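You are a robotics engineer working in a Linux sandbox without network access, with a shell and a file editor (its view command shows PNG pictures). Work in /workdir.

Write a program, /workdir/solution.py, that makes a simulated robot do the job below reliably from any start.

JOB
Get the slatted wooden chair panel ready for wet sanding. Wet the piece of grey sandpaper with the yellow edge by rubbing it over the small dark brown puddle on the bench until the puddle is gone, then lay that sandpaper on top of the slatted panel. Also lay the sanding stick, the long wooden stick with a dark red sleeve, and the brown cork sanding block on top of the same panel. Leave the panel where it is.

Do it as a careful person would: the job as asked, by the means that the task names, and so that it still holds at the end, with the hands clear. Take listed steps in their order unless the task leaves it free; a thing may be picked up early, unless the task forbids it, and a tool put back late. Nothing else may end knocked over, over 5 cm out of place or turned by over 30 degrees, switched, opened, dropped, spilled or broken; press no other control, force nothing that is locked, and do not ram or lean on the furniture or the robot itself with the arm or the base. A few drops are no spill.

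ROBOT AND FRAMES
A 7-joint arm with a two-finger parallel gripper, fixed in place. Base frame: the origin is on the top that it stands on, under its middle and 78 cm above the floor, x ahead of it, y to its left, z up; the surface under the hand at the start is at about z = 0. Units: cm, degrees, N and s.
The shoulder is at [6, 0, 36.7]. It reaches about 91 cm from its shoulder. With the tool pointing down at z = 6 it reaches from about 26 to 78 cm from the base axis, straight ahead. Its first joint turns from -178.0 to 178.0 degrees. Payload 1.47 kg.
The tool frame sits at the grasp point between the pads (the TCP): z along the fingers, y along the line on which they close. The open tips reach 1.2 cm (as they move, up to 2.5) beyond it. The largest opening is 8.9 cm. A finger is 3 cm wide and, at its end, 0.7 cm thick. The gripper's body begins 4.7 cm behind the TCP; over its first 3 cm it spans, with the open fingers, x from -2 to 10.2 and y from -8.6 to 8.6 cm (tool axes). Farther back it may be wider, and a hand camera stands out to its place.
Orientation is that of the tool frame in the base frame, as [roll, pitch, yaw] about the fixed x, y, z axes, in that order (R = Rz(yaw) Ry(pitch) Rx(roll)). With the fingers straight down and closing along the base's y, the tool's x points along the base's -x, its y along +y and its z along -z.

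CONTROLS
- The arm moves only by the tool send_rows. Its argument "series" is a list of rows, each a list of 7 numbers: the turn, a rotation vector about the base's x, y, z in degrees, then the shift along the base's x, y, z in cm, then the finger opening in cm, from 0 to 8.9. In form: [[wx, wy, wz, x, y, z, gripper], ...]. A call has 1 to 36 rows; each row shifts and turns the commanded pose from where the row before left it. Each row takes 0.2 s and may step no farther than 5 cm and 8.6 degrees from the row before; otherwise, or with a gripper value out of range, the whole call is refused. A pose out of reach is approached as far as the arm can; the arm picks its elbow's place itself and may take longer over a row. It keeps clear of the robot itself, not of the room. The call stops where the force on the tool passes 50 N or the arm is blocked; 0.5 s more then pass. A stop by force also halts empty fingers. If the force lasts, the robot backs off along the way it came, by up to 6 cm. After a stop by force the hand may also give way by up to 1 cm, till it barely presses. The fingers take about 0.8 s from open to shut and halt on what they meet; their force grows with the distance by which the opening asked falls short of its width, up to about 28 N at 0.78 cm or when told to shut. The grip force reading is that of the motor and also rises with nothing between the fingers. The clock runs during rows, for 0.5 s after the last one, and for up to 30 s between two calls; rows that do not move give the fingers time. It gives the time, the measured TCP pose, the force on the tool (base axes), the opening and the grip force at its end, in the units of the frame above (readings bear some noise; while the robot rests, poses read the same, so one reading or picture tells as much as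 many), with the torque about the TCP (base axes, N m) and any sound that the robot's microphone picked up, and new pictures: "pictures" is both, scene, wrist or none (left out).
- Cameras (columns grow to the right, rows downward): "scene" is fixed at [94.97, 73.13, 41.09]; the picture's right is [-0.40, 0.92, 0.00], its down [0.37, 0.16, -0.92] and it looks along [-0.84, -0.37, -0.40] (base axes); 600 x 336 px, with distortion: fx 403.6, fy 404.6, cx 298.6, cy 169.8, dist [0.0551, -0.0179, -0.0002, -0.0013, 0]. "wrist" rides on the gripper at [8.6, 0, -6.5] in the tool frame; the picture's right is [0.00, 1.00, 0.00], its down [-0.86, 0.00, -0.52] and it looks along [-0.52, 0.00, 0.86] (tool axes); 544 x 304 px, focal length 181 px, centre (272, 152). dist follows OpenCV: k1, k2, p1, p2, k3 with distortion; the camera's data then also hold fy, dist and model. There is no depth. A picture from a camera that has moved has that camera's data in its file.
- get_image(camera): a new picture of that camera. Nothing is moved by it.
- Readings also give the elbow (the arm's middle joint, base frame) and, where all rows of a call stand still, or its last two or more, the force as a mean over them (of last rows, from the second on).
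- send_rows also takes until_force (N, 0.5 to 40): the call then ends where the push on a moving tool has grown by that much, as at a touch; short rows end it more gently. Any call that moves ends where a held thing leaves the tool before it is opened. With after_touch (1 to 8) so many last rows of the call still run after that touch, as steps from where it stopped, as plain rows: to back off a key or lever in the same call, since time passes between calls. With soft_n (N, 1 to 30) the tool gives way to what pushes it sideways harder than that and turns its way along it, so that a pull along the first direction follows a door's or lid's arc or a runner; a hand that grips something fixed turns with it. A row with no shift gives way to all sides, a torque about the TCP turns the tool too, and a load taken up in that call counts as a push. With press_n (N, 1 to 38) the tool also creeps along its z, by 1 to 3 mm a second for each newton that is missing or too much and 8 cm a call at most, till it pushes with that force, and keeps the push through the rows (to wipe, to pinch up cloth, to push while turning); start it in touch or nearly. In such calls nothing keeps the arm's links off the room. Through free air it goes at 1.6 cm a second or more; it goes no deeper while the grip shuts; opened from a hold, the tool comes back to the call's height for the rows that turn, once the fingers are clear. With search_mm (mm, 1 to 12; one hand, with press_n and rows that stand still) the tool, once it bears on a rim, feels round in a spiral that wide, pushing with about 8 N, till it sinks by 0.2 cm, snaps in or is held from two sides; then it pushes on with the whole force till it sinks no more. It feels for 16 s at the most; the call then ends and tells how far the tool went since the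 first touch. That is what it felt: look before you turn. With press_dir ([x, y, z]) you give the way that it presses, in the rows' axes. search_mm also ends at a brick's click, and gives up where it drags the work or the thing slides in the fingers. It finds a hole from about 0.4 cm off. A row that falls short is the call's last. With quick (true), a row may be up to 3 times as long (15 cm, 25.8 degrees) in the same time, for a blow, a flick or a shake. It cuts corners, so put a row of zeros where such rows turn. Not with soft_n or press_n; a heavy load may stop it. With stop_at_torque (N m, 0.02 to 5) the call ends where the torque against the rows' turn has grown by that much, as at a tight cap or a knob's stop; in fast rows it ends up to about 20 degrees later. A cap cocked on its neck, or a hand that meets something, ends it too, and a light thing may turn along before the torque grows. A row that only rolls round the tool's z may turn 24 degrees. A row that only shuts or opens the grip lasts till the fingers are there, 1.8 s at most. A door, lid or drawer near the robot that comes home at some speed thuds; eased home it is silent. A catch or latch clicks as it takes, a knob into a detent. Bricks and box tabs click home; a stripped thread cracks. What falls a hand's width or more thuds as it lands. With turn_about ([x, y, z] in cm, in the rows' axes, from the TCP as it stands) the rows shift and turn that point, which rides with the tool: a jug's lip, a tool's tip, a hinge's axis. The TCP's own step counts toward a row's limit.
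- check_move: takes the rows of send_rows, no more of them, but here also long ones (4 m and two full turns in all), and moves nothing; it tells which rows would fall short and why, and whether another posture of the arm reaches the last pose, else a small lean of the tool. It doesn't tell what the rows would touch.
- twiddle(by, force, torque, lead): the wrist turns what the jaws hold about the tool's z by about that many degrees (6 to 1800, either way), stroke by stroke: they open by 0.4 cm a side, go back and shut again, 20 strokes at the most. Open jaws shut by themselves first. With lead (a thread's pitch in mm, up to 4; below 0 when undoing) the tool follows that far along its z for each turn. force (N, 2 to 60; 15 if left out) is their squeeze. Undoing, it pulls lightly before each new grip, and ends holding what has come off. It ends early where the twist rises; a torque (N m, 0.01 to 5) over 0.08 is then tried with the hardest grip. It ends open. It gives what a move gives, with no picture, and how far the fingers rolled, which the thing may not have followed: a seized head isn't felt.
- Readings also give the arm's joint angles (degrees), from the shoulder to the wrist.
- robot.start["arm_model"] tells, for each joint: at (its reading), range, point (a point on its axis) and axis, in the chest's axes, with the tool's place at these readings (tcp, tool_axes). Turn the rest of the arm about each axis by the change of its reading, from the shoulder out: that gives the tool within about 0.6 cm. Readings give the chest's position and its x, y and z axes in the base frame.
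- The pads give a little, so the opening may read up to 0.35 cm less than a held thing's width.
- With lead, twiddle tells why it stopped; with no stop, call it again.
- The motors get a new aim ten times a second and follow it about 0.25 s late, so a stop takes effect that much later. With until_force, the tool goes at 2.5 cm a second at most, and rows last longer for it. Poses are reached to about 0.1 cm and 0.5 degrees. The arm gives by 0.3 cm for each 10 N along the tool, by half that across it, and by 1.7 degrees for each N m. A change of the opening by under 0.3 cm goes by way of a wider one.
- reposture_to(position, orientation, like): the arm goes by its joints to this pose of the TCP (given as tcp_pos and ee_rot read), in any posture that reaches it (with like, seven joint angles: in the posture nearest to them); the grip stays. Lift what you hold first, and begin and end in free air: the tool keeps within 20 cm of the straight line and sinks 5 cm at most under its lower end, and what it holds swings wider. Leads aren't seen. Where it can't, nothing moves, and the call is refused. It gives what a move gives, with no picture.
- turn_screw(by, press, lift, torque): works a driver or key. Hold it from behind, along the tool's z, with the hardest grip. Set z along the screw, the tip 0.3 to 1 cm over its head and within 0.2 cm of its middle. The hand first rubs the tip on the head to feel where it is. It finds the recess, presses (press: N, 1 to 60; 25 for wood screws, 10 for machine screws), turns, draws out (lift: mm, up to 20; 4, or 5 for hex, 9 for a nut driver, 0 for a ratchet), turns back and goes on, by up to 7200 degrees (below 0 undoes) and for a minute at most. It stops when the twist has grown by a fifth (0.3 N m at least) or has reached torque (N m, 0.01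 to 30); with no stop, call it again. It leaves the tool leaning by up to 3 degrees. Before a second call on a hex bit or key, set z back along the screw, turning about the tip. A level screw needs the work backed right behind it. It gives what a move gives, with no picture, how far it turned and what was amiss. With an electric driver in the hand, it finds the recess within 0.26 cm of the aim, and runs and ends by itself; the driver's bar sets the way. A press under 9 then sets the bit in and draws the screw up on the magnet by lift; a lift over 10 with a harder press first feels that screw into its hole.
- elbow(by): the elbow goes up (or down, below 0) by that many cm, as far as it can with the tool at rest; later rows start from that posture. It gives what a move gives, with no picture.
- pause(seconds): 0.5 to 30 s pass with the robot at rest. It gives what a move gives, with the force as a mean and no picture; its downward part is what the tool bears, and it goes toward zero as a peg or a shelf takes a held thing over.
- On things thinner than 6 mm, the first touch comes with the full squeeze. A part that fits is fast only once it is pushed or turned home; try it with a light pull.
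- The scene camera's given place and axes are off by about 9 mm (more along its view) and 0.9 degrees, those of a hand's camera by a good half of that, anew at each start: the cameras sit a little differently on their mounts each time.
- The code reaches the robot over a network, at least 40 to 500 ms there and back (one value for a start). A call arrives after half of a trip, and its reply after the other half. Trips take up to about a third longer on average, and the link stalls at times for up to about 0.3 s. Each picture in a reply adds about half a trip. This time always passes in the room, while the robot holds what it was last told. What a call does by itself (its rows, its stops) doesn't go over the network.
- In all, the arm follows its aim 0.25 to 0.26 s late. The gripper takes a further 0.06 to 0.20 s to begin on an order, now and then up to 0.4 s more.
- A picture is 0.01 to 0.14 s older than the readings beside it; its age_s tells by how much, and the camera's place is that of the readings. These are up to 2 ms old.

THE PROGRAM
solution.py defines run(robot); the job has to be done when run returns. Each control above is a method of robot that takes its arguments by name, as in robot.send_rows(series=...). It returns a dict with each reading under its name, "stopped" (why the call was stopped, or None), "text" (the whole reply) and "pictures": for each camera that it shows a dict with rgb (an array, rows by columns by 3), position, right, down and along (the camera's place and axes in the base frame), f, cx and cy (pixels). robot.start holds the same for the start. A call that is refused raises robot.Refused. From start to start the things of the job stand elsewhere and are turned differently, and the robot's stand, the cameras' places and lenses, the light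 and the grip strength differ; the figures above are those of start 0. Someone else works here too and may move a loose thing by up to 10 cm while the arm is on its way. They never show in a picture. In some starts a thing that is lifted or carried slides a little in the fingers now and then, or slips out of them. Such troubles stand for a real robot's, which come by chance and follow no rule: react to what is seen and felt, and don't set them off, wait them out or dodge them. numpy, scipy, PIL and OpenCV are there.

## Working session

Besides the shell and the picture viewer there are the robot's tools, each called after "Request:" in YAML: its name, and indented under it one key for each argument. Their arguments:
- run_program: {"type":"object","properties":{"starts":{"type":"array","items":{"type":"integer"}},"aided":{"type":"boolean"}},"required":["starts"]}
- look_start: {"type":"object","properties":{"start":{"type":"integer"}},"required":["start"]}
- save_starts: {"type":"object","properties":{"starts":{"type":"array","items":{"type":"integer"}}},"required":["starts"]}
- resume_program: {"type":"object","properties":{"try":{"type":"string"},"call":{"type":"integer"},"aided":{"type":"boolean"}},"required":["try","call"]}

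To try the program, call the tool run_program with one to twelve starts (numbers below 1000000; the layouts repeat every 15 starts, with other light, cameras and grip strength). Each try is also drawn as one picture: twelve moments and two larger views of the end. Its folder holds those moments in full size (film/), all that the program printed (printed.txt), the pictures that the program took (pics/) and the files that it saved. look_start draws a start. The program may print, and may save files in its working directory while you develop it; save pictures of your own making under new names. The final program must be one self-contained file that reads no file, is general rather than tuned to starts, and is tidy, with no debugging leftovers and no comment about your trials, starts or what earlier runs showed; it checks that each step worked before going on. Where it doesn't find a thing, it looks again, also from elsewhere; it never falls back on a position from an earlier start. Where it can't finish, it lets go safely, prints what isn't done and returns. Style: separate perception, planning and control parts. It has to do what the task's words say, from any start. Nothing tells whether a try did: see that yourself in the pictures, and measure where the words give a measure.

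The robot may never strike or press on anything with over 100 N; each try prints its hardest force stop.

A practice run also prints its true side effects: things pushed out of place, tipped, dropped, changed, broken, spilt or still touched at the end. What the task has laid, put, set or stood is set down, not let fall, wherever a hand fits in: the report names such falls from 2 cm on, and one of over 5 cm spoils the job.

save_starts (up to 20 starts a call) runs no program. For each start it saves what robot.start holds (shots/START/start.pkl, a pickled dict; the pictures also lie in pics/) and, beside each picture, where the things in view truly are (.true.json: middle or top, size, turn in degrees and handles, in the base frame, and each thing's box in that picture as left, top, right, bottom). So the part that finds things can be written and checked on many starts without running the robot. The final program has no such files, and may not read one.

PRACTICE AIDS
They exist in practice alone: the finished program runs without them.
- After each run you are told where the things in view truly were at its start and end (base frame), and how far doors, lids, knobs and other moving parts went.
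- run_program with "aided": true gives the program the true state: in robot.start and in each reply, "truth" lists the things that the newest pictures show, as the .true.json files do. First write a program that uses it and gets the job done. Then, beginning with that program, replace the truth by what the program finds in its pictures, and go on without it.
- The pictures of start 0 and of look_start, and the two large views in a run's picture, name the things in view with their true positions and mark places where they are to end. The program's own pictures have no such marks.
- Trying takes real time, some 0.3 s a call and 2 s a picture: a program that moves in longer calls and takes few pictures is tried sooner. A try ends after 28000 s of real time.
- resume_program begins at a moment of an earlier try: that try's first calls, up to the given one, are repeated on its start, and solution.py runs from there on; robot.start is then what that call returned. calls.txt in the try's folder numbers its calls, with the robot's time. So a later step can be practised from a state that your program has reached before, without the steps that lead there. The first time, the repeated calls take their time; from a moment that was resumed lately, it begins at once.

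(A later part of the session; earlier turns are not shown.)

```bash
cd /workdir && sed -n 1,420p solution.py
```

```text
"""Wet the sandpaper in the puddle, then lay it, the sanding stick and the cork block on the slatted panel.

Parts: geometry, perception (wrist pictures -> things), planning (things -> poses), control (poses -> rows),
and the job itself.  Lengths are in cm, angles in degrees, forces in N, all in the base frame.
"""
from dataclasses import dataclass, field, replace
from itertools import product

import cv2
import numpy as np
from scipy import ndimage, optimize
from scipy.spatial.transform import Rotation

# ---------------------------------------------------------------------------------------------------- geometry

SHOULDER = np.array([6.0, 0.0, 36.7])
UP = np.array([0.0, 0.0, 1.0])
WIDE_OPEN = 8.9
CAMERA_IN_TOOL = np.array([8.6, 0.0, -6.5])
CAMERA_PITCH = 31.0


def wrap(angle, period=360.0):
    return (angle + period / 2) % period - period / 2


def heading(angle):
    return np.array([np.cos(np.radians(angle)), np.sin(np.radians(angle)), 0.0])


def angle_of(vector):
    return float(np.degrees(np.arctan2(vector[1], vector[0])))


def bearing(point):
    """Direction of a point as seen from the arm's first joint."""
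    return angle_of(np.asarray(point)[:2] - SHOULDER[:2])


def radius(point):
    return float(np.linalg.norm(np.asarray(point)[:2] - SHOULDER[:2]))


def at_height(point, z):
    return np.array([point[0], point[1], z], float)


def polar(direction, distance, z=0.0):
    return at_height(SHOULDER + heading(direction) * distance, z)


def gap(a, b):
    """Horizontal distance."""
    return float(np.linalg.norm(np.asarray(a)[:2] - np.asarray(b)[:2]))


def lean_rotation(lean):
    return Rotation.from_rotvec([lean[1], -lean[0], 0.0], degrees=True).as_matrix()


@dataclass(frozen=True)
class Pose:
    """The tool points down with its x (the camera's side) toward yaw; then its tips swing out by the vector lean."""
    pos: np.ndarray
    yaw: float
    lean: np.ndarray = field(default_factory=lambda: np.zeros(3))

    @property
    def axes(self):
        x = heading(self.yaw)
        return lean_rotation(self.lean) @ np.column_stack([x, np.cross(-UP, x), -UP])

    @property
    def twist(self):
        """Yaw counted from the arm's own direction, which is about the last joint's angle."""
        return wrap(self.yaw - bearing(self.pos))

    def moved(self, shift):
        return replace(self, pos=self.pos + shift)

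    def level(self, z):
        return replace(self, pos=at_height(self.pos, z))

    @staticmethod
    def from_reading(reply):
        axes = Rotation.from_euler("xyz", reply["ee_rot"], degrees=True).as_matrix()
        lean = heading(angle_of(axes[:, 2])) * np.degrees(np.arccos(np.clip(-axes[2, 2], -1, 1)))
        return Pose(np.array(reply["tcp_pos"], float), angle_of(lean_rotation(lean).T @ axes[:, 0]), lean)


def tip_depth(opening):
    """How far the fingertips reach beyond the TCP; they swing on links of 5.5 cm."""
    return np.sqrt(5.5 ** 2 - (opening / 2 - 0.9) ** 2) - 3.0


def tip_offset(pose, opening):
    """From the TCP to the middle of the fingertips' lowest edge."""
    x, _, z = pose.axes.T
    return z * tip_depth(opening) - x * 1.5 * np.clip(x[2] / 0.05, -1, 1)


def tips_at(point, yaw, lean, opening):
    pose = Pose(np.asarray(point, float), yaw, lean)
    return pose.moved(-tip_offset(pose, opening))


# -------------------------------------------------------------------------------------------------- perception

PANEL_TOP = 2.7


def ramp(value, low, high):
    """0 at low, 1 at high, level beyond."""
    return np.clip((value - low) / (high - low), 0.0, 1.0)


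def grid(centre, reach, cell, z):
    """A square of points on a level plane; rows run along y, columns along x."""
    ticks = np.arange(-round(reach / cell), round(reach / cell) + 1) * cell
    x, y = np.meshgrid(centre[0] + ticks, centre[1] + ticks)
    return np.dstack([x, y, np.full_like(x, z)])


class HandCamera:
    """What stays the same through a run: the error of the mount (turn, shift) and the bench's tint in its pictures."""

    def __init__(self):
        self.mount = np.zeros(6)
        self.bench_tint = np.array([0.22, -0.02])


class View:
    """One wrist picture, as brightness and two tints: warmth (red over blue) and magenta (both over green)."""

    def __init__(self, picture, camera, opening, with_sheet=False):
        self.picture, self.camera, self.opening, self.with_sheet = picture, camera, opening, with_sheet
        rgb = np.log(cv2.GaussianBlur(picture["rgb"].astype(np.float32), (0, 0), 0.7) + 4)
        self.red, self.light, blue = cv2.split(rgb)
        self.tint = np.dstack([self.red - blue, self.red + blue - 2 * self.light])

    def frame(self, mount=None):
        mount = self.camera.mount if mount is None else mount
        axes = np.column_stack([self.picture[k] for k in ("right", "down", "along")])
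        return self.picture["position"] + axes @ mount[3:], axes @ Rotation.from_rotvec(mount[:3], True).as_matrix()

    def pixels(self, points):
        origin, axes = self.frame()
        local = (points - origin) @ axes
        flat = local[..., :2] / np.maximum(local[..., 2:], 1e-3) * self.picture["f"]
        return np.clip(flat + [self.picture["cx"], self.picture["cy"]], -1e4, 1e4).astype(np.float32)

    def ground(self, pixels, z, mount=None):
        """Where the rays through these pixels meet the height z."""
        origin, axes = self.frame(mount)
        flat = (pixels - [self.picture["cx"], self.picture["cy"]]) / self.picture["f"]
        rays = np.concatenate([flat, np.ones_like(flat[..., :1])], -1) @ axes.T
        return origin + rays * ((z - origin[2]) / np.minimum(rays[..., 2], -1e-3))[..., None]

    def clear(self):
        """1 where the picture shows the room, 0 where it shows the gripper or the sheet in it."""
        mask = np.ones(self.light.shape, np.float32)
        pitch = np.radians(CAMERA_PITCH)
        tool = np.array([[0, 1, 0], [-np.cos(pitch), 0, -np.sin(pitch)], [-np.sin(pitch), 0, np.cos(pitch)]])
        half, tip = self.opening / 2, tip_depth(self.opening)
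        finger = [(x, half + y, tip - z) for x in (-1.7, 1.7)
                  for y, z in ((-0.2, -0.2), (1.0, -0.2), (1.8, 6), (-0.2, 6))]
        knuckle = [(x, y, z) for x in (-1.7, 1.8)
                   for y, z in ((half - 0.3, tip - 4.5), (half + 1.8, tip - 4.5), (half / 2 + 4.5, -6), (0, -6))]
        sheet = [(x, y, tip + z) for x, y, z in ((7.5, 1.5, 0), (2, 5.2, 0), (-5, 5.2, 0), (7.5, 0, 0), (-5, 0, -2))]
        for part in (finger, knuckle, sheet) if self.with_sheet else (finger, knuckle):
            for side in (1, -1):
                local = (np.array(part) * [1, side, 1] - CAMERA_IN_TOOL) @ tool.T - self.camera.mount[3:]
                corners = local[:, :2] / local[:, 2:] * self.picture["f"] + [self.picture["cx"], self.picture["cy"]]
                cv2.fillConvexPoly(mask, cv2.convexHull(corners.astype(np.int32)), 0)
        mask[-14:] = 0
        return mask

    def sample(self, image, points):
        pixels = self.pixels(points)
        return cv2.remap(image.astype(np.float32), pixels[..., 0], pixels[..., 1], cv2.INTER_LINEAR)

    def weight(self, points):
        """How well the view shows these points: 0 if hidden, more from close by."""
        distance = np.linalg.norm(points - self.frame()[0], axis=-1)
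        return (self.sample(self.clear(), points) > 0.99) * (30.0 / distance) ** 4

    def cue(self, name):
        """For each pixel, from 0 to 1, how well it fits a material."""
        warmth, magenta = cv2.split(self.tint - self.camera.bench_tint.astype(np.float32))
        return CUES[name](warmth, magenta, self.light - np.percentile(self.light, 70))


class Change:
    """Where the wet sheet has turned up between two views from the same pose, which share their shine and shadows."""

    def __init__(self, earlier, later, panel):
        rows, columns = np.indices(later.red.shape)
        ground = later.ground(np.dstack([columns, rows]), 0.0)

        def before(image):
            return earlier.sample(image, ground)

        darker = before(earlier.red) - later.red
        darker -= np.median(darker)
        yellower = before(earlier.tint[..., 1]) - later.tint[..., 1]
        varnish, dark = before(earlier.cue("varnish")) > 0.5, before(earlier.cue("dark")) > 0.5
        off_panel = panel.distance(ground) > 0
        grey_part = np.select([varnish, dark, off_panel],
                              [later.cue("grey"), ramp(darker, -0.25, -0.45), ramp(darker, 0.08, 0.2)])
        yellow_edge = ramp(yellower, 0.12, 0.2) * (before(earlier.tint[..., 1]) < 0.05) * off_panel * ~varnish
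        self.sheet = np.maximum(grey_part * (1 - later.cue("sleeve")) * (1 - later.cue("olive")), yellow_edge)
        self.sample, self.weight = later.sample, later.weight

    def cue(self, _):
        return self.sheet


CUES = {
    "varnish": lambda warmth, magenta, light: (ramp(warmth, 0.25, 0.42) * ramp(magenta, 0.2, 0.1)
                                               * ramp(light, -1.2, -0.9)),
    "cork": lambda warmth, magenta, light: ramp(abs(warmth - magenta - 0.385), 0.255, 0.135) * ramp(light, -1.2, -0.9),
    "sleeve": lambda warmth, magenta, light: ramp(magenta, 0.15, 0.35) * ramp(warmth, -0.2, -0.05),
    "olive": lambda warmth, magenta, light: ramp(magenta, -0.02, -0.10) * ramp(warmth, 0.35, 0.2),
    "blue": lambda warmth, magenta, light: ramp(warmth, -0.14, -0.26) * ramp(light, -0.8, -0.5),
    "yellow": lambda warmth, magenta, light: ramp(magenta, -0.05, -0.14) * ramp(light, -0.3, -0.05),
    "grey": lambda warmth, magenta, light: ramp(warmth - magenta, 0.45, 0.3) * ramp(light, -1.2, -0.9),
    "dark": lambda warmth, magenta, light: ramp(light, -0.7, -0.9) * ramp(warmth, 0.6, 0.4) * ramp(magenta, 0.3, 0.15),
    "puddle": lambda warmth, magenta, light: ramp(warmth, 0.7, 1.1) * ramp(light, -0.4, -0.7),
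}


@dataclass(frozen=True)
class Shape:
    """A thing seen from above: patches (cue, weight, u from, u to, v from, v to) in its own axes, at a height."""
    length: float
    width: float
    thickness: float
    height: float
    patches: tuple
    period: float
    least_score: float

    @property
    def reach(self):
        return max(np.hypot(max(-u0, u1), max(-v0, v1)) for _, _, u0, u1, v0, v1 in self.patches)

    def kernels(self, yaw, cell):
        points = grid((0, 0), self.reach + cell, cell, 0)
        u, v = points @ heading(yaw), points @ heading(yaw + 90)
        kernels = {}
        for cue, weight, u0, u1, v0, v1 in self.patches:
            cover = (ramp(np.minimum(u - u0, u1 - u), -cell / 2, cell / 2)
                     * ramp(np.minimum(v - v0, v1 - v), -cell / 2, cell / 2))
            kernels[cue] = kernels.get(cue, 0) + (weight * cover / cover.sum()).astype(np.float32)
        return kernels


@dataclass(frozen=True)
class Sighting:
    """A shape found with its middle at pos (z: what it rests on) and its u axis toward yaw."""
    shape: Shape
    pos: np.ndarray
    yaw: float
    score: float

    @property
    def top(self):
        return self.pos[2] + self.shape.thickness

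    def point(self, u, v=0.0):
        return self.pos + heading(self.yaw) * u + heading(self.yaw + 90) * v

    def local(self, points):
        return (points - self.pos) @ heading(self.yaw), (points - self.pos) @ heading(self.yaw + 90)

    def covers(self, points, half_length, half_width):
        u, v = self.local(points)
        return (np.abs(u) < half_length) & (np.abs(v) < half_width)

    def distance(self, points):
        """How far the points lie outside its outline."""
        u, v = self.local(points)
        return np.hypot(np.maximum(abs(u) - self.shape.length / 2, 0), np.maximum(abs(v) - self.shape.width / 2, 0))

    def outline(self):
        """Points along its two long sides."""
        shares = np.linspace(-0.5, 0.5, int(self.shape.length / 2) + 2)
        return np.array([self.point(u * self.shape.length, v * self.shape.width) for u in shares for v in (-0.5, 0.5)])


def framed(cue, weight, u0, u1, v0, v1, rim, seam=0.0):
    """A patch of a material and, beyond a seam that counts for nothing, a rim all round where there is none."""
    return ((cue, weight, u0, u1, v0, v1),
            (cue, -weight * 0.3, u0, u1, v1 + seam, v1 + seam + rim),
            (cue, -weight * 0.3, u0, u1, v0 - seam - rim, v0 - seam),
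            (cue, -weight * 0.2, u1 + seam, u1 + seam + rim, v0, v1),
            (cue, -weight * 0.2, u0 - seam - rim, u0 - seam, v0, v1))


PANEL = Shape(62.2, 34.5, PANEL_TOP, PANEL_TOP, tuple(
    [("varnish", 0.15, u - 4.2, u + 4.2, -10, 10) for u in (-19, -6.35, 6.35, 19)]
    + [("varnish", -0.14, u - 1.9, u + 1.9, -9.5, 9.5) for u in (-25.4, -12.7, 0, 12.7, 25.4)]
    + [("varnish", 0.2, -29, 29, v - 3.4, v + 3.4) for v in (-13.8, 13.8)]
    + [("varnish", -0.15, -29, 29, v - 1.5, v + 1.5) for v in (-18.7, 18.7)]), 180, 0.5)
DRY_SHEET = Shape(10.4, 7.6, 0.5, 0.3, framed("blue", 0.6, -5.1, 3.5, -3.7, 3.7, 1.5)
                  + framed("yellow", 0.4, 3.6, 5.1, -3.6, 3.6, 1.5), 360, 0.4)
CREASED_SHEET = Shape(10.0, 5.0, 3.0, 1.2, framed("blue", 0.7, -4.5, 2.0, -1.7, 1.7, 1.5, 1.5)
                      + framed("yellow", 0.3, 2.8, 4.8, -1.5, 1.5, 1.5, 1.0), 360, 0.45)
WET_SHEET = Shape(8.0, 5.0, 3.0, 1.2, framed("sheet", 1.0, -3.2, 3.2, -1.7, 1.7, 2.0, 1.5), 180, 0.3)
STICK = Shape(36.6, 2.8, 2.7, 1.5, framed("sleeve", 0.7, 2.0, 17.0, -1.35, 1.35, 2.5, 0.3)
              + framed("olive", 0.3, -18.3, 0.5, -1.2, 1.2, 1.5), 360, 0.4)
BLOCK = Shape(11.0, 6.2, 3.0, 1.8, framed("cork", 1.0, -5.6, 5.6, -3.2, 3.2, 1.5, 0.4), 180, 0.5)
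PUDDLE = Shape(5.0, 5.0, 0.0, 0.1, framed("puddle", 1.0, -1.7, 1.7, -1.7, 1.7, 3.0), 1, 0.3)


def top_view(views, cue, points):
    """A cue on a plane, merged over views, with the weight that each point has."""
    weights = [view.weight(points) for view in views]
    total = np.sum(weights, axis=0)
    merged = np.sum([w * view.sample(view.cue(cue), points) for w, view in zip(weights, views)], axis=0)
    return merged / np.maximum(total, 1e-9), total


def best_match(views, shape, centre, reach, cell, yaws, where):
    points = grid(centre, reach + shape.reach + cell, cell, centre[2] + shape.height)
    maps = {}
    for cue in {patch[0] for patch in shape.patches}:
        values, weight = top_view(views, cue, points)
        maps[cue] = np.where(weight > 0, values, 0.3).astype(np.float32)
    allowed = (np.linalg.norm(points[..., :2] - centre[:2], axis=-1) <= reach) & (where(points) if where else True)
    best = None
    for yaw in yaws:
        score = sum(cv2.filter2D(maps[cue], -1, kernel) for cue, kernel in shape.kernels(yaw, cell).items()) * allowed
        peak = np.unravel_index(score.argmax(), score.shape)
        if best is None or score[peak] > best.score:
            best = Sighting(shape, at_height(points[peak], centre[2]), float(yaw), float(score[peak]))
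    return best


def find(views, shape, centre, reach, where=None):
    """The best fit of a shape that rests at centre's height, with its middle within reach and allowed by where."""
    turn = min(12.0, 70.0 / shape.reach)
    rough = best_match(views, shape, centre, reach, 0.5, np.arange(0, shape.period, turn), where)
    if rough.score < shape.least_score / 2:
        return None
    yaws = rough.yaw + np.linspace(-turn, turn, 13) if shape.period > 1 else [0.0]
    fine = best_match(views, shape, rough.pos, 1.5, 0.15, yaws, where)
    return fine if fine.score >= shape.least_score else None


def find_loose(views, shape, centre, reach, panel, others=()):
    """The best fit of a shape, whether on the bench or on the panel, with its middle well off the others."""
    def resting_at(z):
        return lambda points: np.all([(panel.distance(points) == 0) == (z > 0)]
                                     + [other.distance(points) > 2.5 for other in others], axis=0)

    fits = [find(views, shape, at_height(centre, z), reach, resting_at(z)) for z in (0.0, PANEL_TOP)]
    return max(filter(None, fits), key=lambda seen: seen.score, default=None)


def bench_tint(views):
    """The commonest tint among the bright, greyish spots within the arm's reach."""
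    points = grid(SHOULDER, 80, 1.0, 0)
    within = np.linalg.norm(points[..., :2] - SHOULDER[:2], axis=-1) < 80

    def bright(view):
        return within & (view.weight(points) > 0) & (view.sample(view.light, points) > np.median(view.light))

    tints = np.vstack([view.sample(view.tint, points)[bright(view)] for view in views])
    guess = np.array([0.24, -0.02])
    for window in (0.2, 0.12, 0.1, 0.1):
        guess = np.median(tints[np.linalg.norm(tints - guess, axis=1) < window], axis=0)
    return guess


def relief(view, points):
    """The fine pattern of a surface as seen from straight above."""
    light = view.sample(view.light, points)
    return cv2.GaussianBlur(light, (0, 0), 1.0) - cv2.GaussianBlur(light, (0, 0), 4.0)


def tie_points(first, second, panel):
    """Pixels of two views that show the same spot of the bench or the panel, with that spot's height."""
    cell, half, slack = 0.25, 14, 10
    ties = []
    for z in (0.0, PANEL_TOP):
        points = grid(panel.pos, 70, cell, z)
        usable = (first.weight(points) > 0.02) & (second.weight(points) > 0.02)
        usable &= panel.covers(points, 34, 21) if z else ~panel.covers(points, 32, 19)
        usable = ndimage.minimum_filter(usable, 2 * half + 5, mode="constant")
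        a, b = relief(first, points), relief(second, points)
        for row, col in np.argwhere(usable[2 * half:-2 * half:half, 2 * half:-2 * half:half]) * half + 2 * half:
            wide = half + slack
            fit = cv2.matchTemplate(b[row - wide:row + wide + 1, col - wide:col + wide + 1],
                                    a[row - half:row + half + 1, col - half:col + half + 1], cv2.TM_CCOEFF_NORMED)
            top = np.argwhere(fit > fit.max() - 0.1)
            if fit.max() > 0.7 and np.ptp(top, axis=0).max() <= 4 and 0 < top.min() and top.max() < 2 * slack:
                down, right = np.average(top, axis=0, weights=fit[tuple(top.T)] - fit.max() + 0.1) - slack
                spot = points[row, col]
                ties.append([*first.pixels(spot), *second.pixels(spot + [right * cell, down * cell, 0]), z])
    return np.array(ties).reshape(-1, 5)


def fit_mount(views, panel):
    """The turn and shift of the hand camera on its mount that make the views agree best."""
    pairs = [(a, b, tie_points(a, b, panel)) for k, a in enumerate(views) for b in views[:k]]

    def misfit(mount):
        apart = [(a.ground(t[:, :2], t[:, 4], mount) - b.ground(t[:, 2:4], t[:, 4], mount))[:, :2].ravel()
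                 for a, b, t in pairs]
        return np.concatenate(apart + [mount * 0.3])

    return optimize.least_squares(misfit, np.zeros(6), loss="soft_l1", f_scale=0.1).x


def liquid_depth(before, after, site):
    """How much browner than bare bench each spot round site is.  before shows the bench with the untouched puddle."""
    points = grid(site, 9.0, 0.15, 0.0)
    bare = before.sample(before.tint[..., 0], points)
    puddle = ndimage.binary_dilation(before.sample(before.cue("puddle"), points) > 0.3, iterations=3)
```

```bash
cd /workdir && sed -n 420,780p solution.py
```

```text
    puddle = ndimage.binary_dilation(before.sample(before.cue("puddle"), points) > 0.3, iterations=3)
    bare = np.clip(bare * 100 + 100, 0, 255).astype(np.uint8)
    bare = cv2.inpaint(bare, puddle.astype(np.uint8), 8, cv2.INPAINT_TELEA)
    shown = (after.weight(points) > 0) & (np.linalg.norm(points - at_height(site, 0), axis=-1) < 9)
    browner = after.sample(after.tint[..., 0], points) - bare / 100.0
    browner = cv2.GaussianBlur(browner - np.median(browner[shown]), (0, 0), 1.0)
    return points, np.maximum(browner - 0.2, 0) * shown


def liquid_left(before, after, site):
    """The share of the puddle that is still there, and the spot where most of it lies."""
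    points, depth = liquid_depth(before, after, site)
    gathered = ndimage.gaussian_filter(depth, 10)
    share = depth.sum() / liquid_depth(before, before, site)[1].sum()
    return float(share), points[np.unravel_index(gathered.argmax(), gathered.shape)]


# ---------------------------------------------------------------------------------------------------- planning

ARM_SPAN, WRIST_TO_TCP, WRIST_OFFSET = 64.9, 24.7, 7.6
FOLDED_RADIUS, NEAR_STAND = 23.0, 30.0
FINGER_ROOM = 0.9


@dataclass(frozen=True)
class Item:
    """A thing to be gripped at hold along its own axis, and laid within leeway of spot on the panel.

    A spot is (u, v), with u away from the robot and v toward the side where the work begins.
    """
    name: str
    shape: Shape
    spot: tuple
    leeway: float
    hold: float = 0.0


SANDPAPER = Item("sandpaper", DRY_SHEET, (6.35, -8.5), 4.0)
SANDING_STICK = Item("sanding stick", STICK, (0.0, 2.0), 2.2, 2.0)
SANDING_BLOCK = Item("sanding block", BLOCK, (-6.35, 10.0), 2.5)
ITEMS = (SANDPAPER, SANDING_STICK, SANDING_BLOCK)


def in_reach(pose, margin=1.0):
    """Whether the arm gets there in its upright plane, neither fully stretched nor fully folded."""
    z = pose.axes[:, 2]
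    flange = pose.pos - WRIST_TO_TCP * z - SHOULDER
    along = flange @ z
    span = np.hypot(along, np.linalg.norm(flange - along * z) - WRIST_OFFSET)
    return span < ARM_SPAN - margin and np.linalg.norm(flange[:2]) > FOLDED_RADIUS


def survey_pose(direction, distance=42.0, tilt=CAMERA_PITCH):
    return Pose(polar(direction, distance, 38.0), direction, heading(direction) * tilt)


FIRST_SURVEY = [survey_pose(d) for d in range(-50, 91, 35)]
WIDE_SURVEY = ([survey_pose(d, 52.0) for d in range(100, -81, -36)]
               + [survey_pose(d, 45.0, 5.0) for d in range(-80, 101, 45)])


def view_pose(point, height=30.0, aside=0.0):
    """A pose that shows point from above, a little over the middle of the picture and so clear of the fingers."""
    direction = bearing(point) + np.degrees(aside / radius(point))
    tilt = float(np.clip((radius(point) - 34) * 1.5, 0, CAMERA_PITCH))
    distance = np.clip(radius(point) + height * np.tan(np.radians(CAMERA_PITCH - tilt - 8)), 32.0, 76.0)
    pose = Pose(polar(direction, distance, height), direction, heading(direction) * tilt)
    return pose.moved(-pose.axes @ CAMERA_IN_TOOL)


def clearance(points, obstacles):
    return min((other.distance(points).min() for other in obstacles), default=np.inf)


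def free_side(site, yaw, obstacles):
    """The level direction across yaw in which there is most room round site."""
    return max((heading(yaw + 90), heading(yaw - 90)),
               key=lambda side: sum(clearance(site + side * d, obstacles) for d in (4, 10)))


def way_out(seen, obstacles):
    """A level direction away from the robot in which the thing has room."""
    return max((heading(bearing(seen.pos) + turn) for turn in (0, -20, 20, -40, 40)),
               key=lambda way: min(clearance(seen.outline() + way * 6, obstacles), 4.0))


def turn_to_diagonal(sheet, yaw):
    """The turn from yaw, a modest one, toward fingers that close along a diagonal of the flat sheet."""
    off_axis = angle_of((sheet.shape.width, sheet.shape.length))
    turn = min((wrap(sheet.yaw + sign * off_axis - yaw, 180) for sign in (1, -1)), key=abs)
    return float(np.clip(turn, -25, 25))


def plan_pinch(sheet, opening, misses):
    """Fingertips on the sheet just short of its middle, leaning outward as far as the reach demands.

    A fold across the diagonal leaves two long corners that trail on the bench and take up the most.
    """
    outward = bearing(sheet.pos)
    directions = [outward + turn_to_diagonal(sheet, outward), outward] if sheet.shape is DRY_SHEET else [outward]
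    for inward, tilt, direction in product((1.5, 2.5, 3.5), range(17, 41), directions):
        point = sheet.pos - heading(direction) * (inward - 0.7 * (misses % 2))
        pose = tips_at(point, direction, heading(direction) * tilt, opening)
        if in_reach(pose):
            return pose
    return None


def plan_grasp(item, seen, obstacles, misses):
    """A grasp across the thing, near its hold and upright if possible, and the room that its fingers have there."""
    yaw = bearing(seen.pos) + wrap(seen.yaw - bearing(seen.pos), 180)
    ahead, outward = heading(yaw), heading(yaw + 90) * (seen.shape.width / 2 + FINGER_ROOM + 0.7)
    fingers = np.array([ahead * x + outward * y for x in (-1.5, 1.5) for y in (-1, 1)])
    wanted = (0.0, 1.0, -1.0)[misses // 3 % 3]
    rated = []
    for along, aside, tilt in product(range(-3, 4), (0.0, -0.4, 0.4), (0, 10, 20, 30)):
        middle = seen.point(item.hold + along, aside)
        pose = tips_at(middle + UP * 0.4, yaw, ahead * tilt, seen.shape.width)
        if in_reach(pose) and in_reach(pose.moved(UP * 8)):
            room = clearance(middle + fingers, obstacles)
            rated.append((abs(along - wanted) * 0.2 + abs(aside) + tilt * 0.04 - min(room, 0.9) * 2, pose, room))
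    return min(rated, key=lambda option: option[0])[1:] if rated else (None, 0.0)


def plan_presses(seen, away):
    """Shut fingertips on top of a thing that is to be drawn away: upright, then leaning ever more toward the robot."""
    yaw = bearing(seen.pos) + wrap(angle_of(away) - bearing(seen.pos), 180)
    top = at_height(seen.pos + away * (seen.shape.width / 2 - 1.7), seen.top)
    return filter(in_reach, (tips_at(top, yaw, -heading(bearing(top)) * tilt, 0) for tilt in range(0, 41, 5)))


def plan_spot(item, panel, source):
    """The item as it is to lie on the panel.  What is laid first lies farthest from source."""
    panel = replace(panel, yaw=bearing(panel.pos) + wrap(panel.yaw - bearing(panel.pos), 180))
    u, v = item.spot
    middle = panel.point(u, v * np.sign(panel.local(source)[1]))
    return Sighting(item.shape, at_height(middle, PANEL_TOP), panel.yaw, 1.0)


def turned_to(grasp, pivot, target, turn):
    """The pose that carries pivot, which rides with the tool at grasp, to target and turns it about the vertical."""
    spin = Rotation.from_euler("z", turn, degrees=True).as_matrix()
    return Pose(target + spin @ (grasp.pos - pivot), grasp.yaw + turn, spin @ grasp.lean)


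def plan_set_down(grasp, seen, spot):
    """The pose that lays the grasped thing at spot, by the smaller turn that the wrist allows."""
    turn = wrap(spot.yaw - seen.yaw, 180)
    options = [turned_to(grasp, seen.pos, spot.pos, t) for t in (turn, turn - 180 * np.sign(turn))]
    return min(options, key=lambda pose: abs(pose.twist) > 120)


def highest_under(seen, target, turn, obstacles):
    """The height of the tallest thing that is passed over on the straight way from seen to target."""
    way = np.vstack([replace(seen, pos=seen.pos + t * (target - seen.pos), yaw=seen.yaw + t * turn).outline()
                     for t in np.linspace(0, 1, 30)])
    return max([PANEL_TOP] + [other.top for other in obstacles if other.distance(way).min() < 1.0])


def lies_on(panel, seen):
    """Whether the thing lies wholly within the slatted part of the panel."""
    return bool(panel.covers(seen.outline(), 25.0, PANEL.width / 2).all())


def rub_strokes(start, size):
    """To and fro across the spot under start, in three lanes."""
    ahead, left = heading(start.yaw), heading(start.yaw + 90)
    corners = [(0, 1), (0, -1), (-0.6, -1), (-0.6, 1), (0.6, 1), (0.6, -1), (0, 0)]
    return [start.moved((ahead * a + left * b) * size) for a, b in corners]


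def run_up(site, side, obstacles):
    """How far before site a stroke toward side can begin, so that the sheet has room."""
    return next((d for d in range(5, 0, -1) if clearance(site - side * d, obstacles) > 5.0), 0)


# ----------------------------------------------------------------------------------------------------- control

ROW_SHIFT, ROW_TURN, ROWS_PER_CALL = 4.8, 8.2, 36
SAFE_HEIGHT = 11.0


def blend(a, b, t, around):
    """The pose at share t of the way, on a line or round the first joint; the last joint never passes its stop."""
    pos = a.pos + t * (b.pos - a.pos)
    if around:
        pos = polar(bearing(a.pos) + t * (bearing(b.pos) - bearing(a.pos)),
                    radius(a.pos) + t * (radius(b.pos) - radius(a.pos)), pos[2])
    return Pose(pos, bearing(pos) + a.twist + t * (b.twist - a.twist), a.lean + t * (b.lean - a.lean))


def steps_between(a, b, step, around=False):
    """Turns and shifts, one pair a row, that lead from pose a to pose b."""
    count = max(1, int(np.ceil(np.linalg.norm(b.pos - a.pos) / step)))
    while True:
        poses = [blend(a, b, k / count, around) for k in range(count + 1)]
        turns = [Rotation.from_matrix(q.axes @ p.axes.T).as_rotvec(degrees=True) for p, q in zip(poses, poses[1:])]
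        shifts = np.diff([p.pos for p in poses], axis=0)
        if (np.linalg.norm(turns, axis=1).max() <= ROW_TURN * min(1.0, 0.3 + step / ROW_SHIFT)
                and np.linalg.norm(shifts, axis=1).max() <= ROW_SHIFT):
            return np.hstack([turns, shifts]).tolist()
        count += 1


class Arm:
    """Keeps the commanded pose and turns goals into rows.  Moves return False if something stopped them."""

    def __init__(self, robot):
        self.robot = robot
        self.reply = robot.start
        self.aim = Pose.from_reading(self.reply)
        self.opening = WIDE_OPEN

    @property
    def width(self):
        return self.reply["width"]

    @property
    def gripping(self):
        return self.reply["grip_force"] > 3

    @property
    def tips(self):
        return self.aim.pos + tip_offset(self.aim, self.width)

    def _send(self, rows, goal, **options):
        for first in range(0, len(rows), ROWS_PER_CALL):
            self.reply = self.robot.send_rows(series=rows[first:first + ROWS_PER_CALL], **options)
            if self.reply["stopped"]:
                break
        reached, stopped = Pose.from_reading(self.reply), bool(self.reply["stopped"])
        astray = stopped or "press_n" in options or np.linalg.norm(reached.pos - goal.pos) > 0.5
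        self.aim = reached if astray else goal
        return not stopped

    def _steps(self, goals, step, around):
        return [s for a, b in zip([self.aim] + goals, goals) for s in steps_between(a, b, step, around)]

    def can_descend(self, goal, height, opening):
        """Asks the robot, without moving, whether it can come down on goal from that height over it."""
        rows = [s + [opening] for s in self._steps([goal.moved(UP * height), goal], 4.0, True)]
        return "fall short" not in self.robot.check_move(series=rows[:ROWS_PER_CALL])["text"]

    def follow(self, goals, step=4.0, around=False, settle=0, **options):
        steps = self._steps(goals, step, around) + [[0.0] * 6] * settle
        return self._send([s + [self.opening] for s in steps], goals[-1], **options)

    def move(self, goal, **options):
        return self.follow([goal], **options)

    def travel(self, goal, opening=WIDE_OPEN):
        """Takes the empty hand to goal, rising first if it is low."""
        if self.aim.pos[2] < SAFE_HEIGHT:
            self.move(self.aim.level(SAFE_HEIGHT + 2))
        self.opening = opening
        self.move(goal, around=True, settle=1)

    def grip(self, openings, **options):
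        """Passes through these openings, one a row, with the tool at rest."""
        self.opening = float(openings[-1])
        return self._send([[0.0] * 6 + [float(o)] for o in openings], self.aim, **options)

    def squeeze(self, **options):
        """Shuts the fingers and waits until they have come to rest."""
        for _ in range(4):
            before = self.width
            self.grip([0.0] * 3, **options)
            if self.gripping and abs(self.width - before) < 0.1:
                break

    def touch_down(self, depth, force, step=0.3):
        """Sinks by up to depth; tells whether the tool met something."""
        return not self.move(self.aim.moved(-UP * depth), step=step, until_force=force)

    def pause(self, seconds):
        self.reply = self.robot.pause(seconds=seconds)

    def reposture(self, goal):
        """Goes to a pose with the arm in its upright plane and the last joint near the middle of its range."""
        try:
            self.reply = self.robot.reposture_to(
                position=goal.pos.tolist(), orientation=Rotation.from_matrix(goal.axes).as_euler("xyz", True).tolist(),
                like=[bearing(goal.pos), -30, 0, 145, 0, 25, 0])
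            self.aim = Pose.from_reading(self.reply)
        except self.robot.Refused:
            self.travel(goal)


# --------------------------------------------------------------------------------------------------------- job

DOWN = [0, 0, -1]
LOOSE_OPENING, DRAW_LENGTH = 1.0, 10.0
SHEET_HANG, CARRY_LIFT = 3.8, 1.7
FEW_DROPS, MOST_LIQUID_LEFT = 0.05, 0.15
ATTEMPTS = 14


class Unfinished(Exception):
    """A step cannot be done."""


class Missed(Exception):
    """The thing did not come into the fingers."""


class Slipped(Exception):
    """The thing has left the fingers."""


class Bench:
    """Takes the hand camera round and keeps track of where things are."""

    def __init__(self, arm):
        self.arm = arm
        self.camera = HandCamera()
        self.panel = self.puddle = self.bare_view = None
        self.survey_views = []
        self.seen, self.surveyed = {}, {}
        self.sheet_creased = self.sheet_wet = False

    def last_view(self, with_sheet=False):
        return View(self.arm.reply["pictures"]["wrist"], self.camera, self.arm.width, with_sheet)

    def look(self, pose=None):
        """A picture with the hand at rest, from pose or from where it is."""
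        if pose:
            self.arm.travel(pose)
        self.arm.grip([self.arm.opening], pictures="wrist")
        return self.last_view()

    def obstacles(self, item, above=-1.0):
        """All known things but this item whose tops are above that height."""
        things = [self.panel] + [seen for other, seen in self.seen.items() if other is not item]
        return [seen for seen in things if seen.top > above]

    def search(self, item, views, centre=SHOULDER, reach=92):
        """Notes where the views show the item, if they do."""
        for shape in (item.shape, CREASED_SHEET) if item is SANDPAPER and self.sheet_creased else (item.shape,):
            seen = find_loose(views, shape, centre, reach, self.panel)
            if seen:
                self.seen[item] = seen
                return seen
        return None

    def survey(self):
        start_view = self.last_view()
        self.arm.reposture(survey_pose(float(np.clip(bearing(self.arm.aim.pos), -50, 90))))
        for poses in (FIRST_SURVEY, WIDE_SURVEY):
            self.survey_views += [(pose, self.look(pose)) for pose in poses]
            views = [view for _, view in self.survey_views]
            self.camera.bench_tint = bench_tint(views)
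            self.panel = find(views, PANEL, at_height(SHOULDER, 0), 75)
            if self.panel:
                break
        else:
            raise Unfinished("the panel was not found")
        self.camera.mount = fit_mount(views + [start_view], self.panel)
        self.panel = find(views, PANEL, self.panel.pos, 3) or self.panel
        for item in ITEMS:
            self.search(item, views)
        self.surveyed = dict(self.seen)
```

```bash
cd /workdir && sed -n 780,1110p solution.py
```

```text
        self.surveyed = dict(self.seen)

    def refit_panel(self):
        self.panel = find([self.look(view_pose(self.panel.pos, 42))], PANEL, self.panel.pos, 11) or self.panel

    def locate(self, item):
        """Where the item is now, seen from straight above; if it is not where it was, it is sought from elsewhere."""
        if item is SANDPAPER and self.sheet_wet:
            return self.locate_wet_sheet()
        for lost in (item not in self.seen, True):
            if lost and not self.search(item, [self.look(pose) for pose in WIDE_SURVEY]):
                continue
            for height, aside in ((28, 0), (30, 0), (36, -8), (32, 8)):
                guess = self.seen[item].pos
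                seen = self.search(item, [self.look(view_pose(guess, height + guess[2], aside))], guess, 20)
                if seen and gap(seen.pos, guess) < 5:
                    return seen
        raise Unfinished(f"the {item.name} was not found")

    def moved_since_survey(self, view):
        """The stick and the block, if the view shows them elsewhere than the survey did."""
        moved = []
        for item, then in self.surveyed.items():
            if item is not SANDPAPER:
                now = self.search(item, [view], self.seen[item].pos, 10) or self.seen[item]
                moved += [now] if then.distance(now.outline()).max() > 1.5 else []
        return moved

    def locate_wet_sheet(self):
        """Wet, the sheet has the colour of the bench, so it is sought as a change since the survey."""
        guess = self.seen[SANDPAPER].pos
        around = grid(guess, 8, 2, guess[2])
        ranked = sorted(self.survey_views, key=lambda pair: -np.mean(pair[1].weight(around) ** 0.25))
        for reach, (pose, earlier) in zip((9, 9, 20, 20, 35), ranked[:2] + ranked):
            view = self.look(pose)
            change = Change(earlier, view, self.panel)
            seen = find_loose([change], WET_SHEET, guess, reach, self.panel, self.moved_since_survey(view))
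            if seen:
                self.seen[SANDPAPER] = seen
                return seen
        raise Unfinished("the wet sandpaper was not found")

    def still_there(self, seen):
        """A last look from just over the thing."""
        now = find([self.look()], seen.shape, seen.pos, 4)
        if now is None:
            return False
        along, across = seen.local(now.pos)
        return abs(along) < 2.0 and abs(across) < 0.8 and abs(wrap(now.yaw - seen.yaw, 180)) < 12

    def find_puddle(self):
        """The puddle shines from some sides, so the view in which it is darkest is kept."""
        guess, reach = self.locate(SANDPAPER).pos, 35
        for height, aside in ((30, 0), (24, 0), (24, -7), (24, 7), (40, 15), (40, -15), (30, 0), (24, 0)):
            view = self.look(view_pose(guess, height, aside))
            seen = find([view], PUDDLE, at_height(guess, 0), reach, lambda points: self.panel.distance(points) > 2)
            if seen and gap(seen.pos, guess) < 4 and (self.puddle is None or seen.score > self.puddle.score):
                self.puddle, self.bare_view = seen, view
                if seen.score > 0.75:
                    break
            if seen:
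                guess, reach = seen.pos, 6
        if self.puddle is None:
            raise Unfinished("the puddle was not found")


class Job:
    def __init__(self, robot):
        self.arm = Arm(robot)
        self.bench = Bench(self.arm)
        self.refused = robot.Refused
        self.liquid, self.wiped = 1.0, False
        self.laid, self.set_downs = dict.fromkeys(ITEMS, False), dict.fromkeys(ITEMS, 0)

    def spot(self, item):
        bench = self.bench
        return plan_spot(item, bench.panel, bench.puddle.pos if bench.puddle else bench.panel.point(0, 1))

    def holds(self, item):
        return self.arm.width > (0.07 if item is SANDPAPER else 0.9)

    def confirm_hold(self, item):
        self.arm.squeeze()
        if not self.holds(item):
            raise Slipped

    def advance(self, item, goals, **options):
        """Follows the goals with the item in hand; tells whether the arm arrived."""
        arrived = self.arm.follow(goals, **options)
        if not (arrived and self.arm.gripping and self.holds(item)):
            self.confirm_hold(item)
        return arrived

    def carry(self, item, goals, **options):
        """Like advance, but if something stops the arm, the item is put down there."""
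        if not self.advance(item, goals, **options):
            self.let_go()
            raise Slipped

    def let_go(self):
        """Sets down what the fingers may hold, and takes the hand up."""
        arm = self.arm
        if arm.opening < 1.5:
            if arm.width > 0.07:
                arm.touch_down(max(arm.tips[2], 0) + 0.5, 2.5)
            arm.grip([arm.width + 0.5] + [min(max(arm.width + 1.6, 4.0), WIDE_OPEN)] * 2)
        arm.move(arm.aim.moved(UP * 5), step=1.5)

    # Sandpaper

    def pinch_sheet(self, sheet, misses):
        """Presses two fingertips on the sheet and draws them together, so that a fold rises between them."""
        arm = self.arm
        opening = 4.5 + 0.5 * min(misses, 2)
        pinch = plan_pinch(sheet, opening, misses)
        if pinch is None:
            raise Unfinished("the sandpaper is out of reach")
        arm.travel(pinch.moved(UP * 7 - heading(pinch.yaw) * 4), opening)
        if sheet.shape is DRY_SHEET and not self.bench.still_there(sheet):
            raise Missed
        arm.move(pinch.moved(UP * 3.5))
        if not arm.touch_down(4.5, 3):
            raise Missed
        press = dict(press_n=7 + 2 * min(misses, 3), press_dir=DOWN)
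        arm.grip([opening] * 2 + list(np.arange(opening - 1, 0, -1)), **press)
        arm.squeeze(**press)
        self.bench.sheet_creased = True
        if arm.width > 1.5:
            arm.grip([opening] * 2)
            raise Missed
        arm.move(arm.aim.moved(UP * 3 - heading(pinch.yaw) * 1.5), step=1.5)
        if not self.holds(SANDPAPER):
            raise Missed
        return pinch

    def lower_sheet(self, pinch, point, height):
        """Carries the pinched sheet at that height and sets it down on point, as flat as it lay when it was taken."""
        arm = self.arm
        yaw = bearing(point)
        down = tips_at(point, yaw, heading(yaw) * np.linalg.norm(pinch.lean), 0)
        level = down.pos[2] - point[2] + height
        self.carry(SANDPAPER, [arm.aim.level(level), down.level(level), down.moved(UP * 1.5)], step=3.0)
        arm.touch_down(2.2 + point[2], 1.5)
        self.confirm_hold(SANDPAPER)

    def rub(self, centre, side, end):
        """Rubs the sheet to and fro over centre, first pressing and then lightly, and draws it off slowly to end.

        For the light strokes the fold sits loose between the fingers, since a squeezed sheet takes up less.
        """
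        arm = self.arm
        self.carry(SANDPAPER, [arm.aim.moved(side * d) for d in (2.5, -2.5, 0)], step=0.8, press_n=2, press_dir=DOWN)
        light = arm.aim.moved(UP * 0.25)
        arm.grip([LOOSE_OPENING] * 2)
        arm.follow(rub_strokes(light, 2.5), step=0.55)
        arm.pause(3)
        arm.move(light.moved(-side * run_up(centre, side, self.bench.obstacles(SANDPAPER))), step=0.35)
        arm.follow([light.moved(end - centre), light.moved(end - centre - UP * 0.2)], step=0.15)
        self.confirm_hold(SANDPAPER)

    def wipe_puddle(self, pinch):
        """Rubs the puddle and looks at the result, then goes over what is left for as long as that helps."""
        arm, bench = self.arm, self.bench
        site = rest = bench.puddle.pos
        side = free_side(site, bearing(site), bench.obstacles(SANDPAPER))
        for _ in range(4):
            self.lower_sheet(pinch, rest, max(arm.tips[2], 3.0))
            bench.sheet_wet = True
            self.rub(rest, side, rest + side * (DRAW_LENGTH - max((rest - site) @ side, 0)))
            lifted = arm.aim.moved(UP * 4)
            beside = lifted.moved(at_height(site - arm.tips, 0) + side * (DRAW_LENGTH + 1) - heading(lifted.yaw) * 2)
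            self.carry(SANDPAPER, [lifted, beside], step=2.0, settle=1, pictures="wrist")
            before = self.liquid
            self.liquid, rest = liquid_left(bench.bare_view, bench.last_view(with_sheet=True), site)
            if self.liquid < FEW_DROPS or before - 0.01 < self.liquid < MOST_LIQUID_LEFT:
                break
        self.wiped = True

    def bring_sheet(self, sheet, spot, misses):
        arm = self.arm
        pinch = self.pinch_sheet(sheet, misses)
        if not self.wiped:
            self.wipe_puddle(pinch)
        floor = highest_under(replace(sheet, pos=arm.tips), spot.pos, 0, self.bench.obstacles(SANDPAPER))
        self.lower_sheet(pinch, spot.pos, floor + SHEET_HANG)
        self.spread_sheet()

    def spread_sheet(self):
        """Opens the fingers while they press on the sheet, which draws the fold flat again."""
        arm = self.arm
        arm.grip([0.0] * 3 + list(np.arange(0.5, 5.6, 0.5)) + [5.5] * 2, press_n=5, press_dir=DOWN)
        arm.move(arm.aim.moved(UP * 5), step=1.0)

    # Stick and block

    def draw_clear(self, item, seen, away, distance):
        """Presses on a thing with shut fingers and draws it away from a neighbour or the stand, to make room."""
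        arm = self.arm
        top = next((pose for pose in plan_presses(seen, away) if arm.can_descend(pose.moved(-UP), 7, 0.0)), None)
        if top is None:
            raise Unfinished(f"the {item.name} is out of reach")
        arm.travel(top.moved(UP * 6), 0.0)
        arm.move(top.moved(UP * 2))
        if arm.touch_down(3.0, 3):
            arm.move(arm.aim.moved(away * distance), step=0.4, press_n=6, press_dir=DOWN)

    def is_too_near(self, seen, grasp):
        """Whether the thing lies so close to the robot that an upright hand cannot come down on its middle."""
        if radius(seen.pos) < FOLDED_RADIUS + 1:
            return True
        return radius(seen.pos) < NEAR_STAND and not self.arm.can_descend(grasp, 9, seen.shape.width + 2 * FINGER_ROOM)

    def close_on(self, item):
        """Shuts the fingers on the item.  They reach deeper as they shut, so the hand rises if they meet nothing."""
        arm, width = self.arm, item.shape.width
        arm.grip([width - 1.2] * 3)
        if arm.width < width - 0.9:
            arm.move(arm.aim.moved(UP * 0.7))
        arm.squeeze()
        if not self.holds(item) or arm.width > width + 0.7:
            arm.grip([min(max(arm.width, width) + 2 * FINGER_ROOM, WIDE_OPEN)] * 2)
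            raise Missed

    def pick(self, item, seen, misses):
        arm = self.arm
        obstacles = self.bench.obstacles(item, above=seen.pos[2] + 1.0)
        grasp, room = plan_grasp(item, seen, obstacles, misses)
        if self.is_too_near(seen, grasp):
            self.draw_clear(item, seen, way_out(seen, obstacles), 8.0)
            raise Missed
        if grasp is None:
            raise Unfinished(f"the {item.name} is out of reach")
        if room < 0.4 and misses % 2:
            self.draw_clear(item, seen, free_side(seen.pos, seen.yaw, obstacles), 3.2)
            raise Missed
        arm.travel(grasp.moved(UP * 9), item.shape.width + 2 * FINGER_ROOM)
        if not self.bench.still_there(seen):
            raise Missed
        arm.move(grasp.moved(UP * 4.5))
        if arm.touch_down(4.5, 4, step=0.5):
            if arm.aim.pos[2] > grasp.pos[2] + 1.0:
                raise Missed
            arm.move(arm.aim.moved(UP * 0.4))
        self.close_on(item)
        return arm.aim

    def carry_over(self, item, goal):
        """Carries the item level, feeling its way: one that has sunk in the fingers is lifted over what it touches."""
        arm, start = self.arm, self.arm.aim
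        for _ in range(4):
            if self.advance(item, [goal.level(arm.aim.pos[2])], step=2.5, until_force=3):
                return
            self.carry(item, [blend(arm.aim, start, 0.1, False).level(arm.aim.pos[2] + 2)], step=1.5)
        self.let_go()
        raise Slipped

    def bring_tool(self, item, seen, spot, misses):
        arm = self.arm
        grasp = self.pick(item, seen, misses)
        down = plan_set_down(grasp, seen, spot)
        floor = highest_under(seen, spot.pos, down.yaw - grasp.yaw, self.bench.obstacles(item))
        self.carry(item, [grasp.level(down.pos[2] - PANEL_TOP + floor + CARRY_LIFT)], step=1.5)
        self.carry_over(item, down)
        arm.touch_down(arm.tips[2], 10)
        if not self.holds(item):
            raise Slipped
        arm.grip([arm.width + 0.5] + [item.shape.width + 1.6] * 2)
        arm.move(arm.aim.moved(UP * 5), step=1.5)

    # The whole job

    def is_settled(self, item, seen, spot, misses):
        """At its own spot an item is out of the others' way; failing that twice, anywhere on the panel will do."""
        if item is SANDPAPER and not self.wiped:
            return False
        at_spot = spot.distance(seen.outline()).max() < item.leeway
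        return self.laid[item] and (at_spot or max(self.set_downs[item], misses) >= 2)

    def bring(self, item):
        """Looks for the item and takes it to its spot, until a look shows it there.  Tells whether it was handled."""
        bench = self.bench
        if item is SANDPAPER and bench.puddle is None:
            bench.find_puddle()
        misses = 0
        for attempt in range(ATTEMPTS):
            self.laid[item] = False
            seen, spot = bench.locate(item), self.spot(item)
            self.laid[item] = lies_on(bench.panel, seen)
            if self.is_settled(item, seen, spot, misses):
                return attempt > 0
            try:
                if item is SANDPAPER:
                    self.bring_sheet(seen, spot, misses)
                else:
                    self.bring_tool(item, seen, spot, misses)
                bench.seen[item] = spot
                self.set_downs[item] += 1
            except Missed:
                misses += 1
            except Slipped:
                bench.seen[item], misses = replace(seen, pos=at_height(self.arm.tips, 0)), 0
        raise Unfinished(f"the {item.name} could not be brought to its spot")

    def attempt(self, step, *arguments):
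        """Runs a step; if it cannot be finished, says why and lets go."""
        try:
            return step(*arguments)
        except (Unfinished, self.refused) as trouble:
            print("Trouble:", trouble)
            self.let_go()
            return None

    def do(self):
        """Goes through the items until a round finds nothing left to handle."""
        self.bench.survey()
        for _ in range(3):
            if not any([self.attempt(self.bring, item) for item in ITEMS]):
                break
            self.bench.refit_panel()

    def not_done(self):
        steps = ["wipe up the puddle"] if self.liquid > MOST_LIQUID_LEFT else []
        return steps + [f"lay the {item.name} on the panel" for item in ITEMS if not self.laid[item]]


def run(robot):
    job = Job(robot)
    job.attempt(job.do)
    print("Not done: " + "; ".join(job.not_done()) if job.not_done() else "Done.")
```

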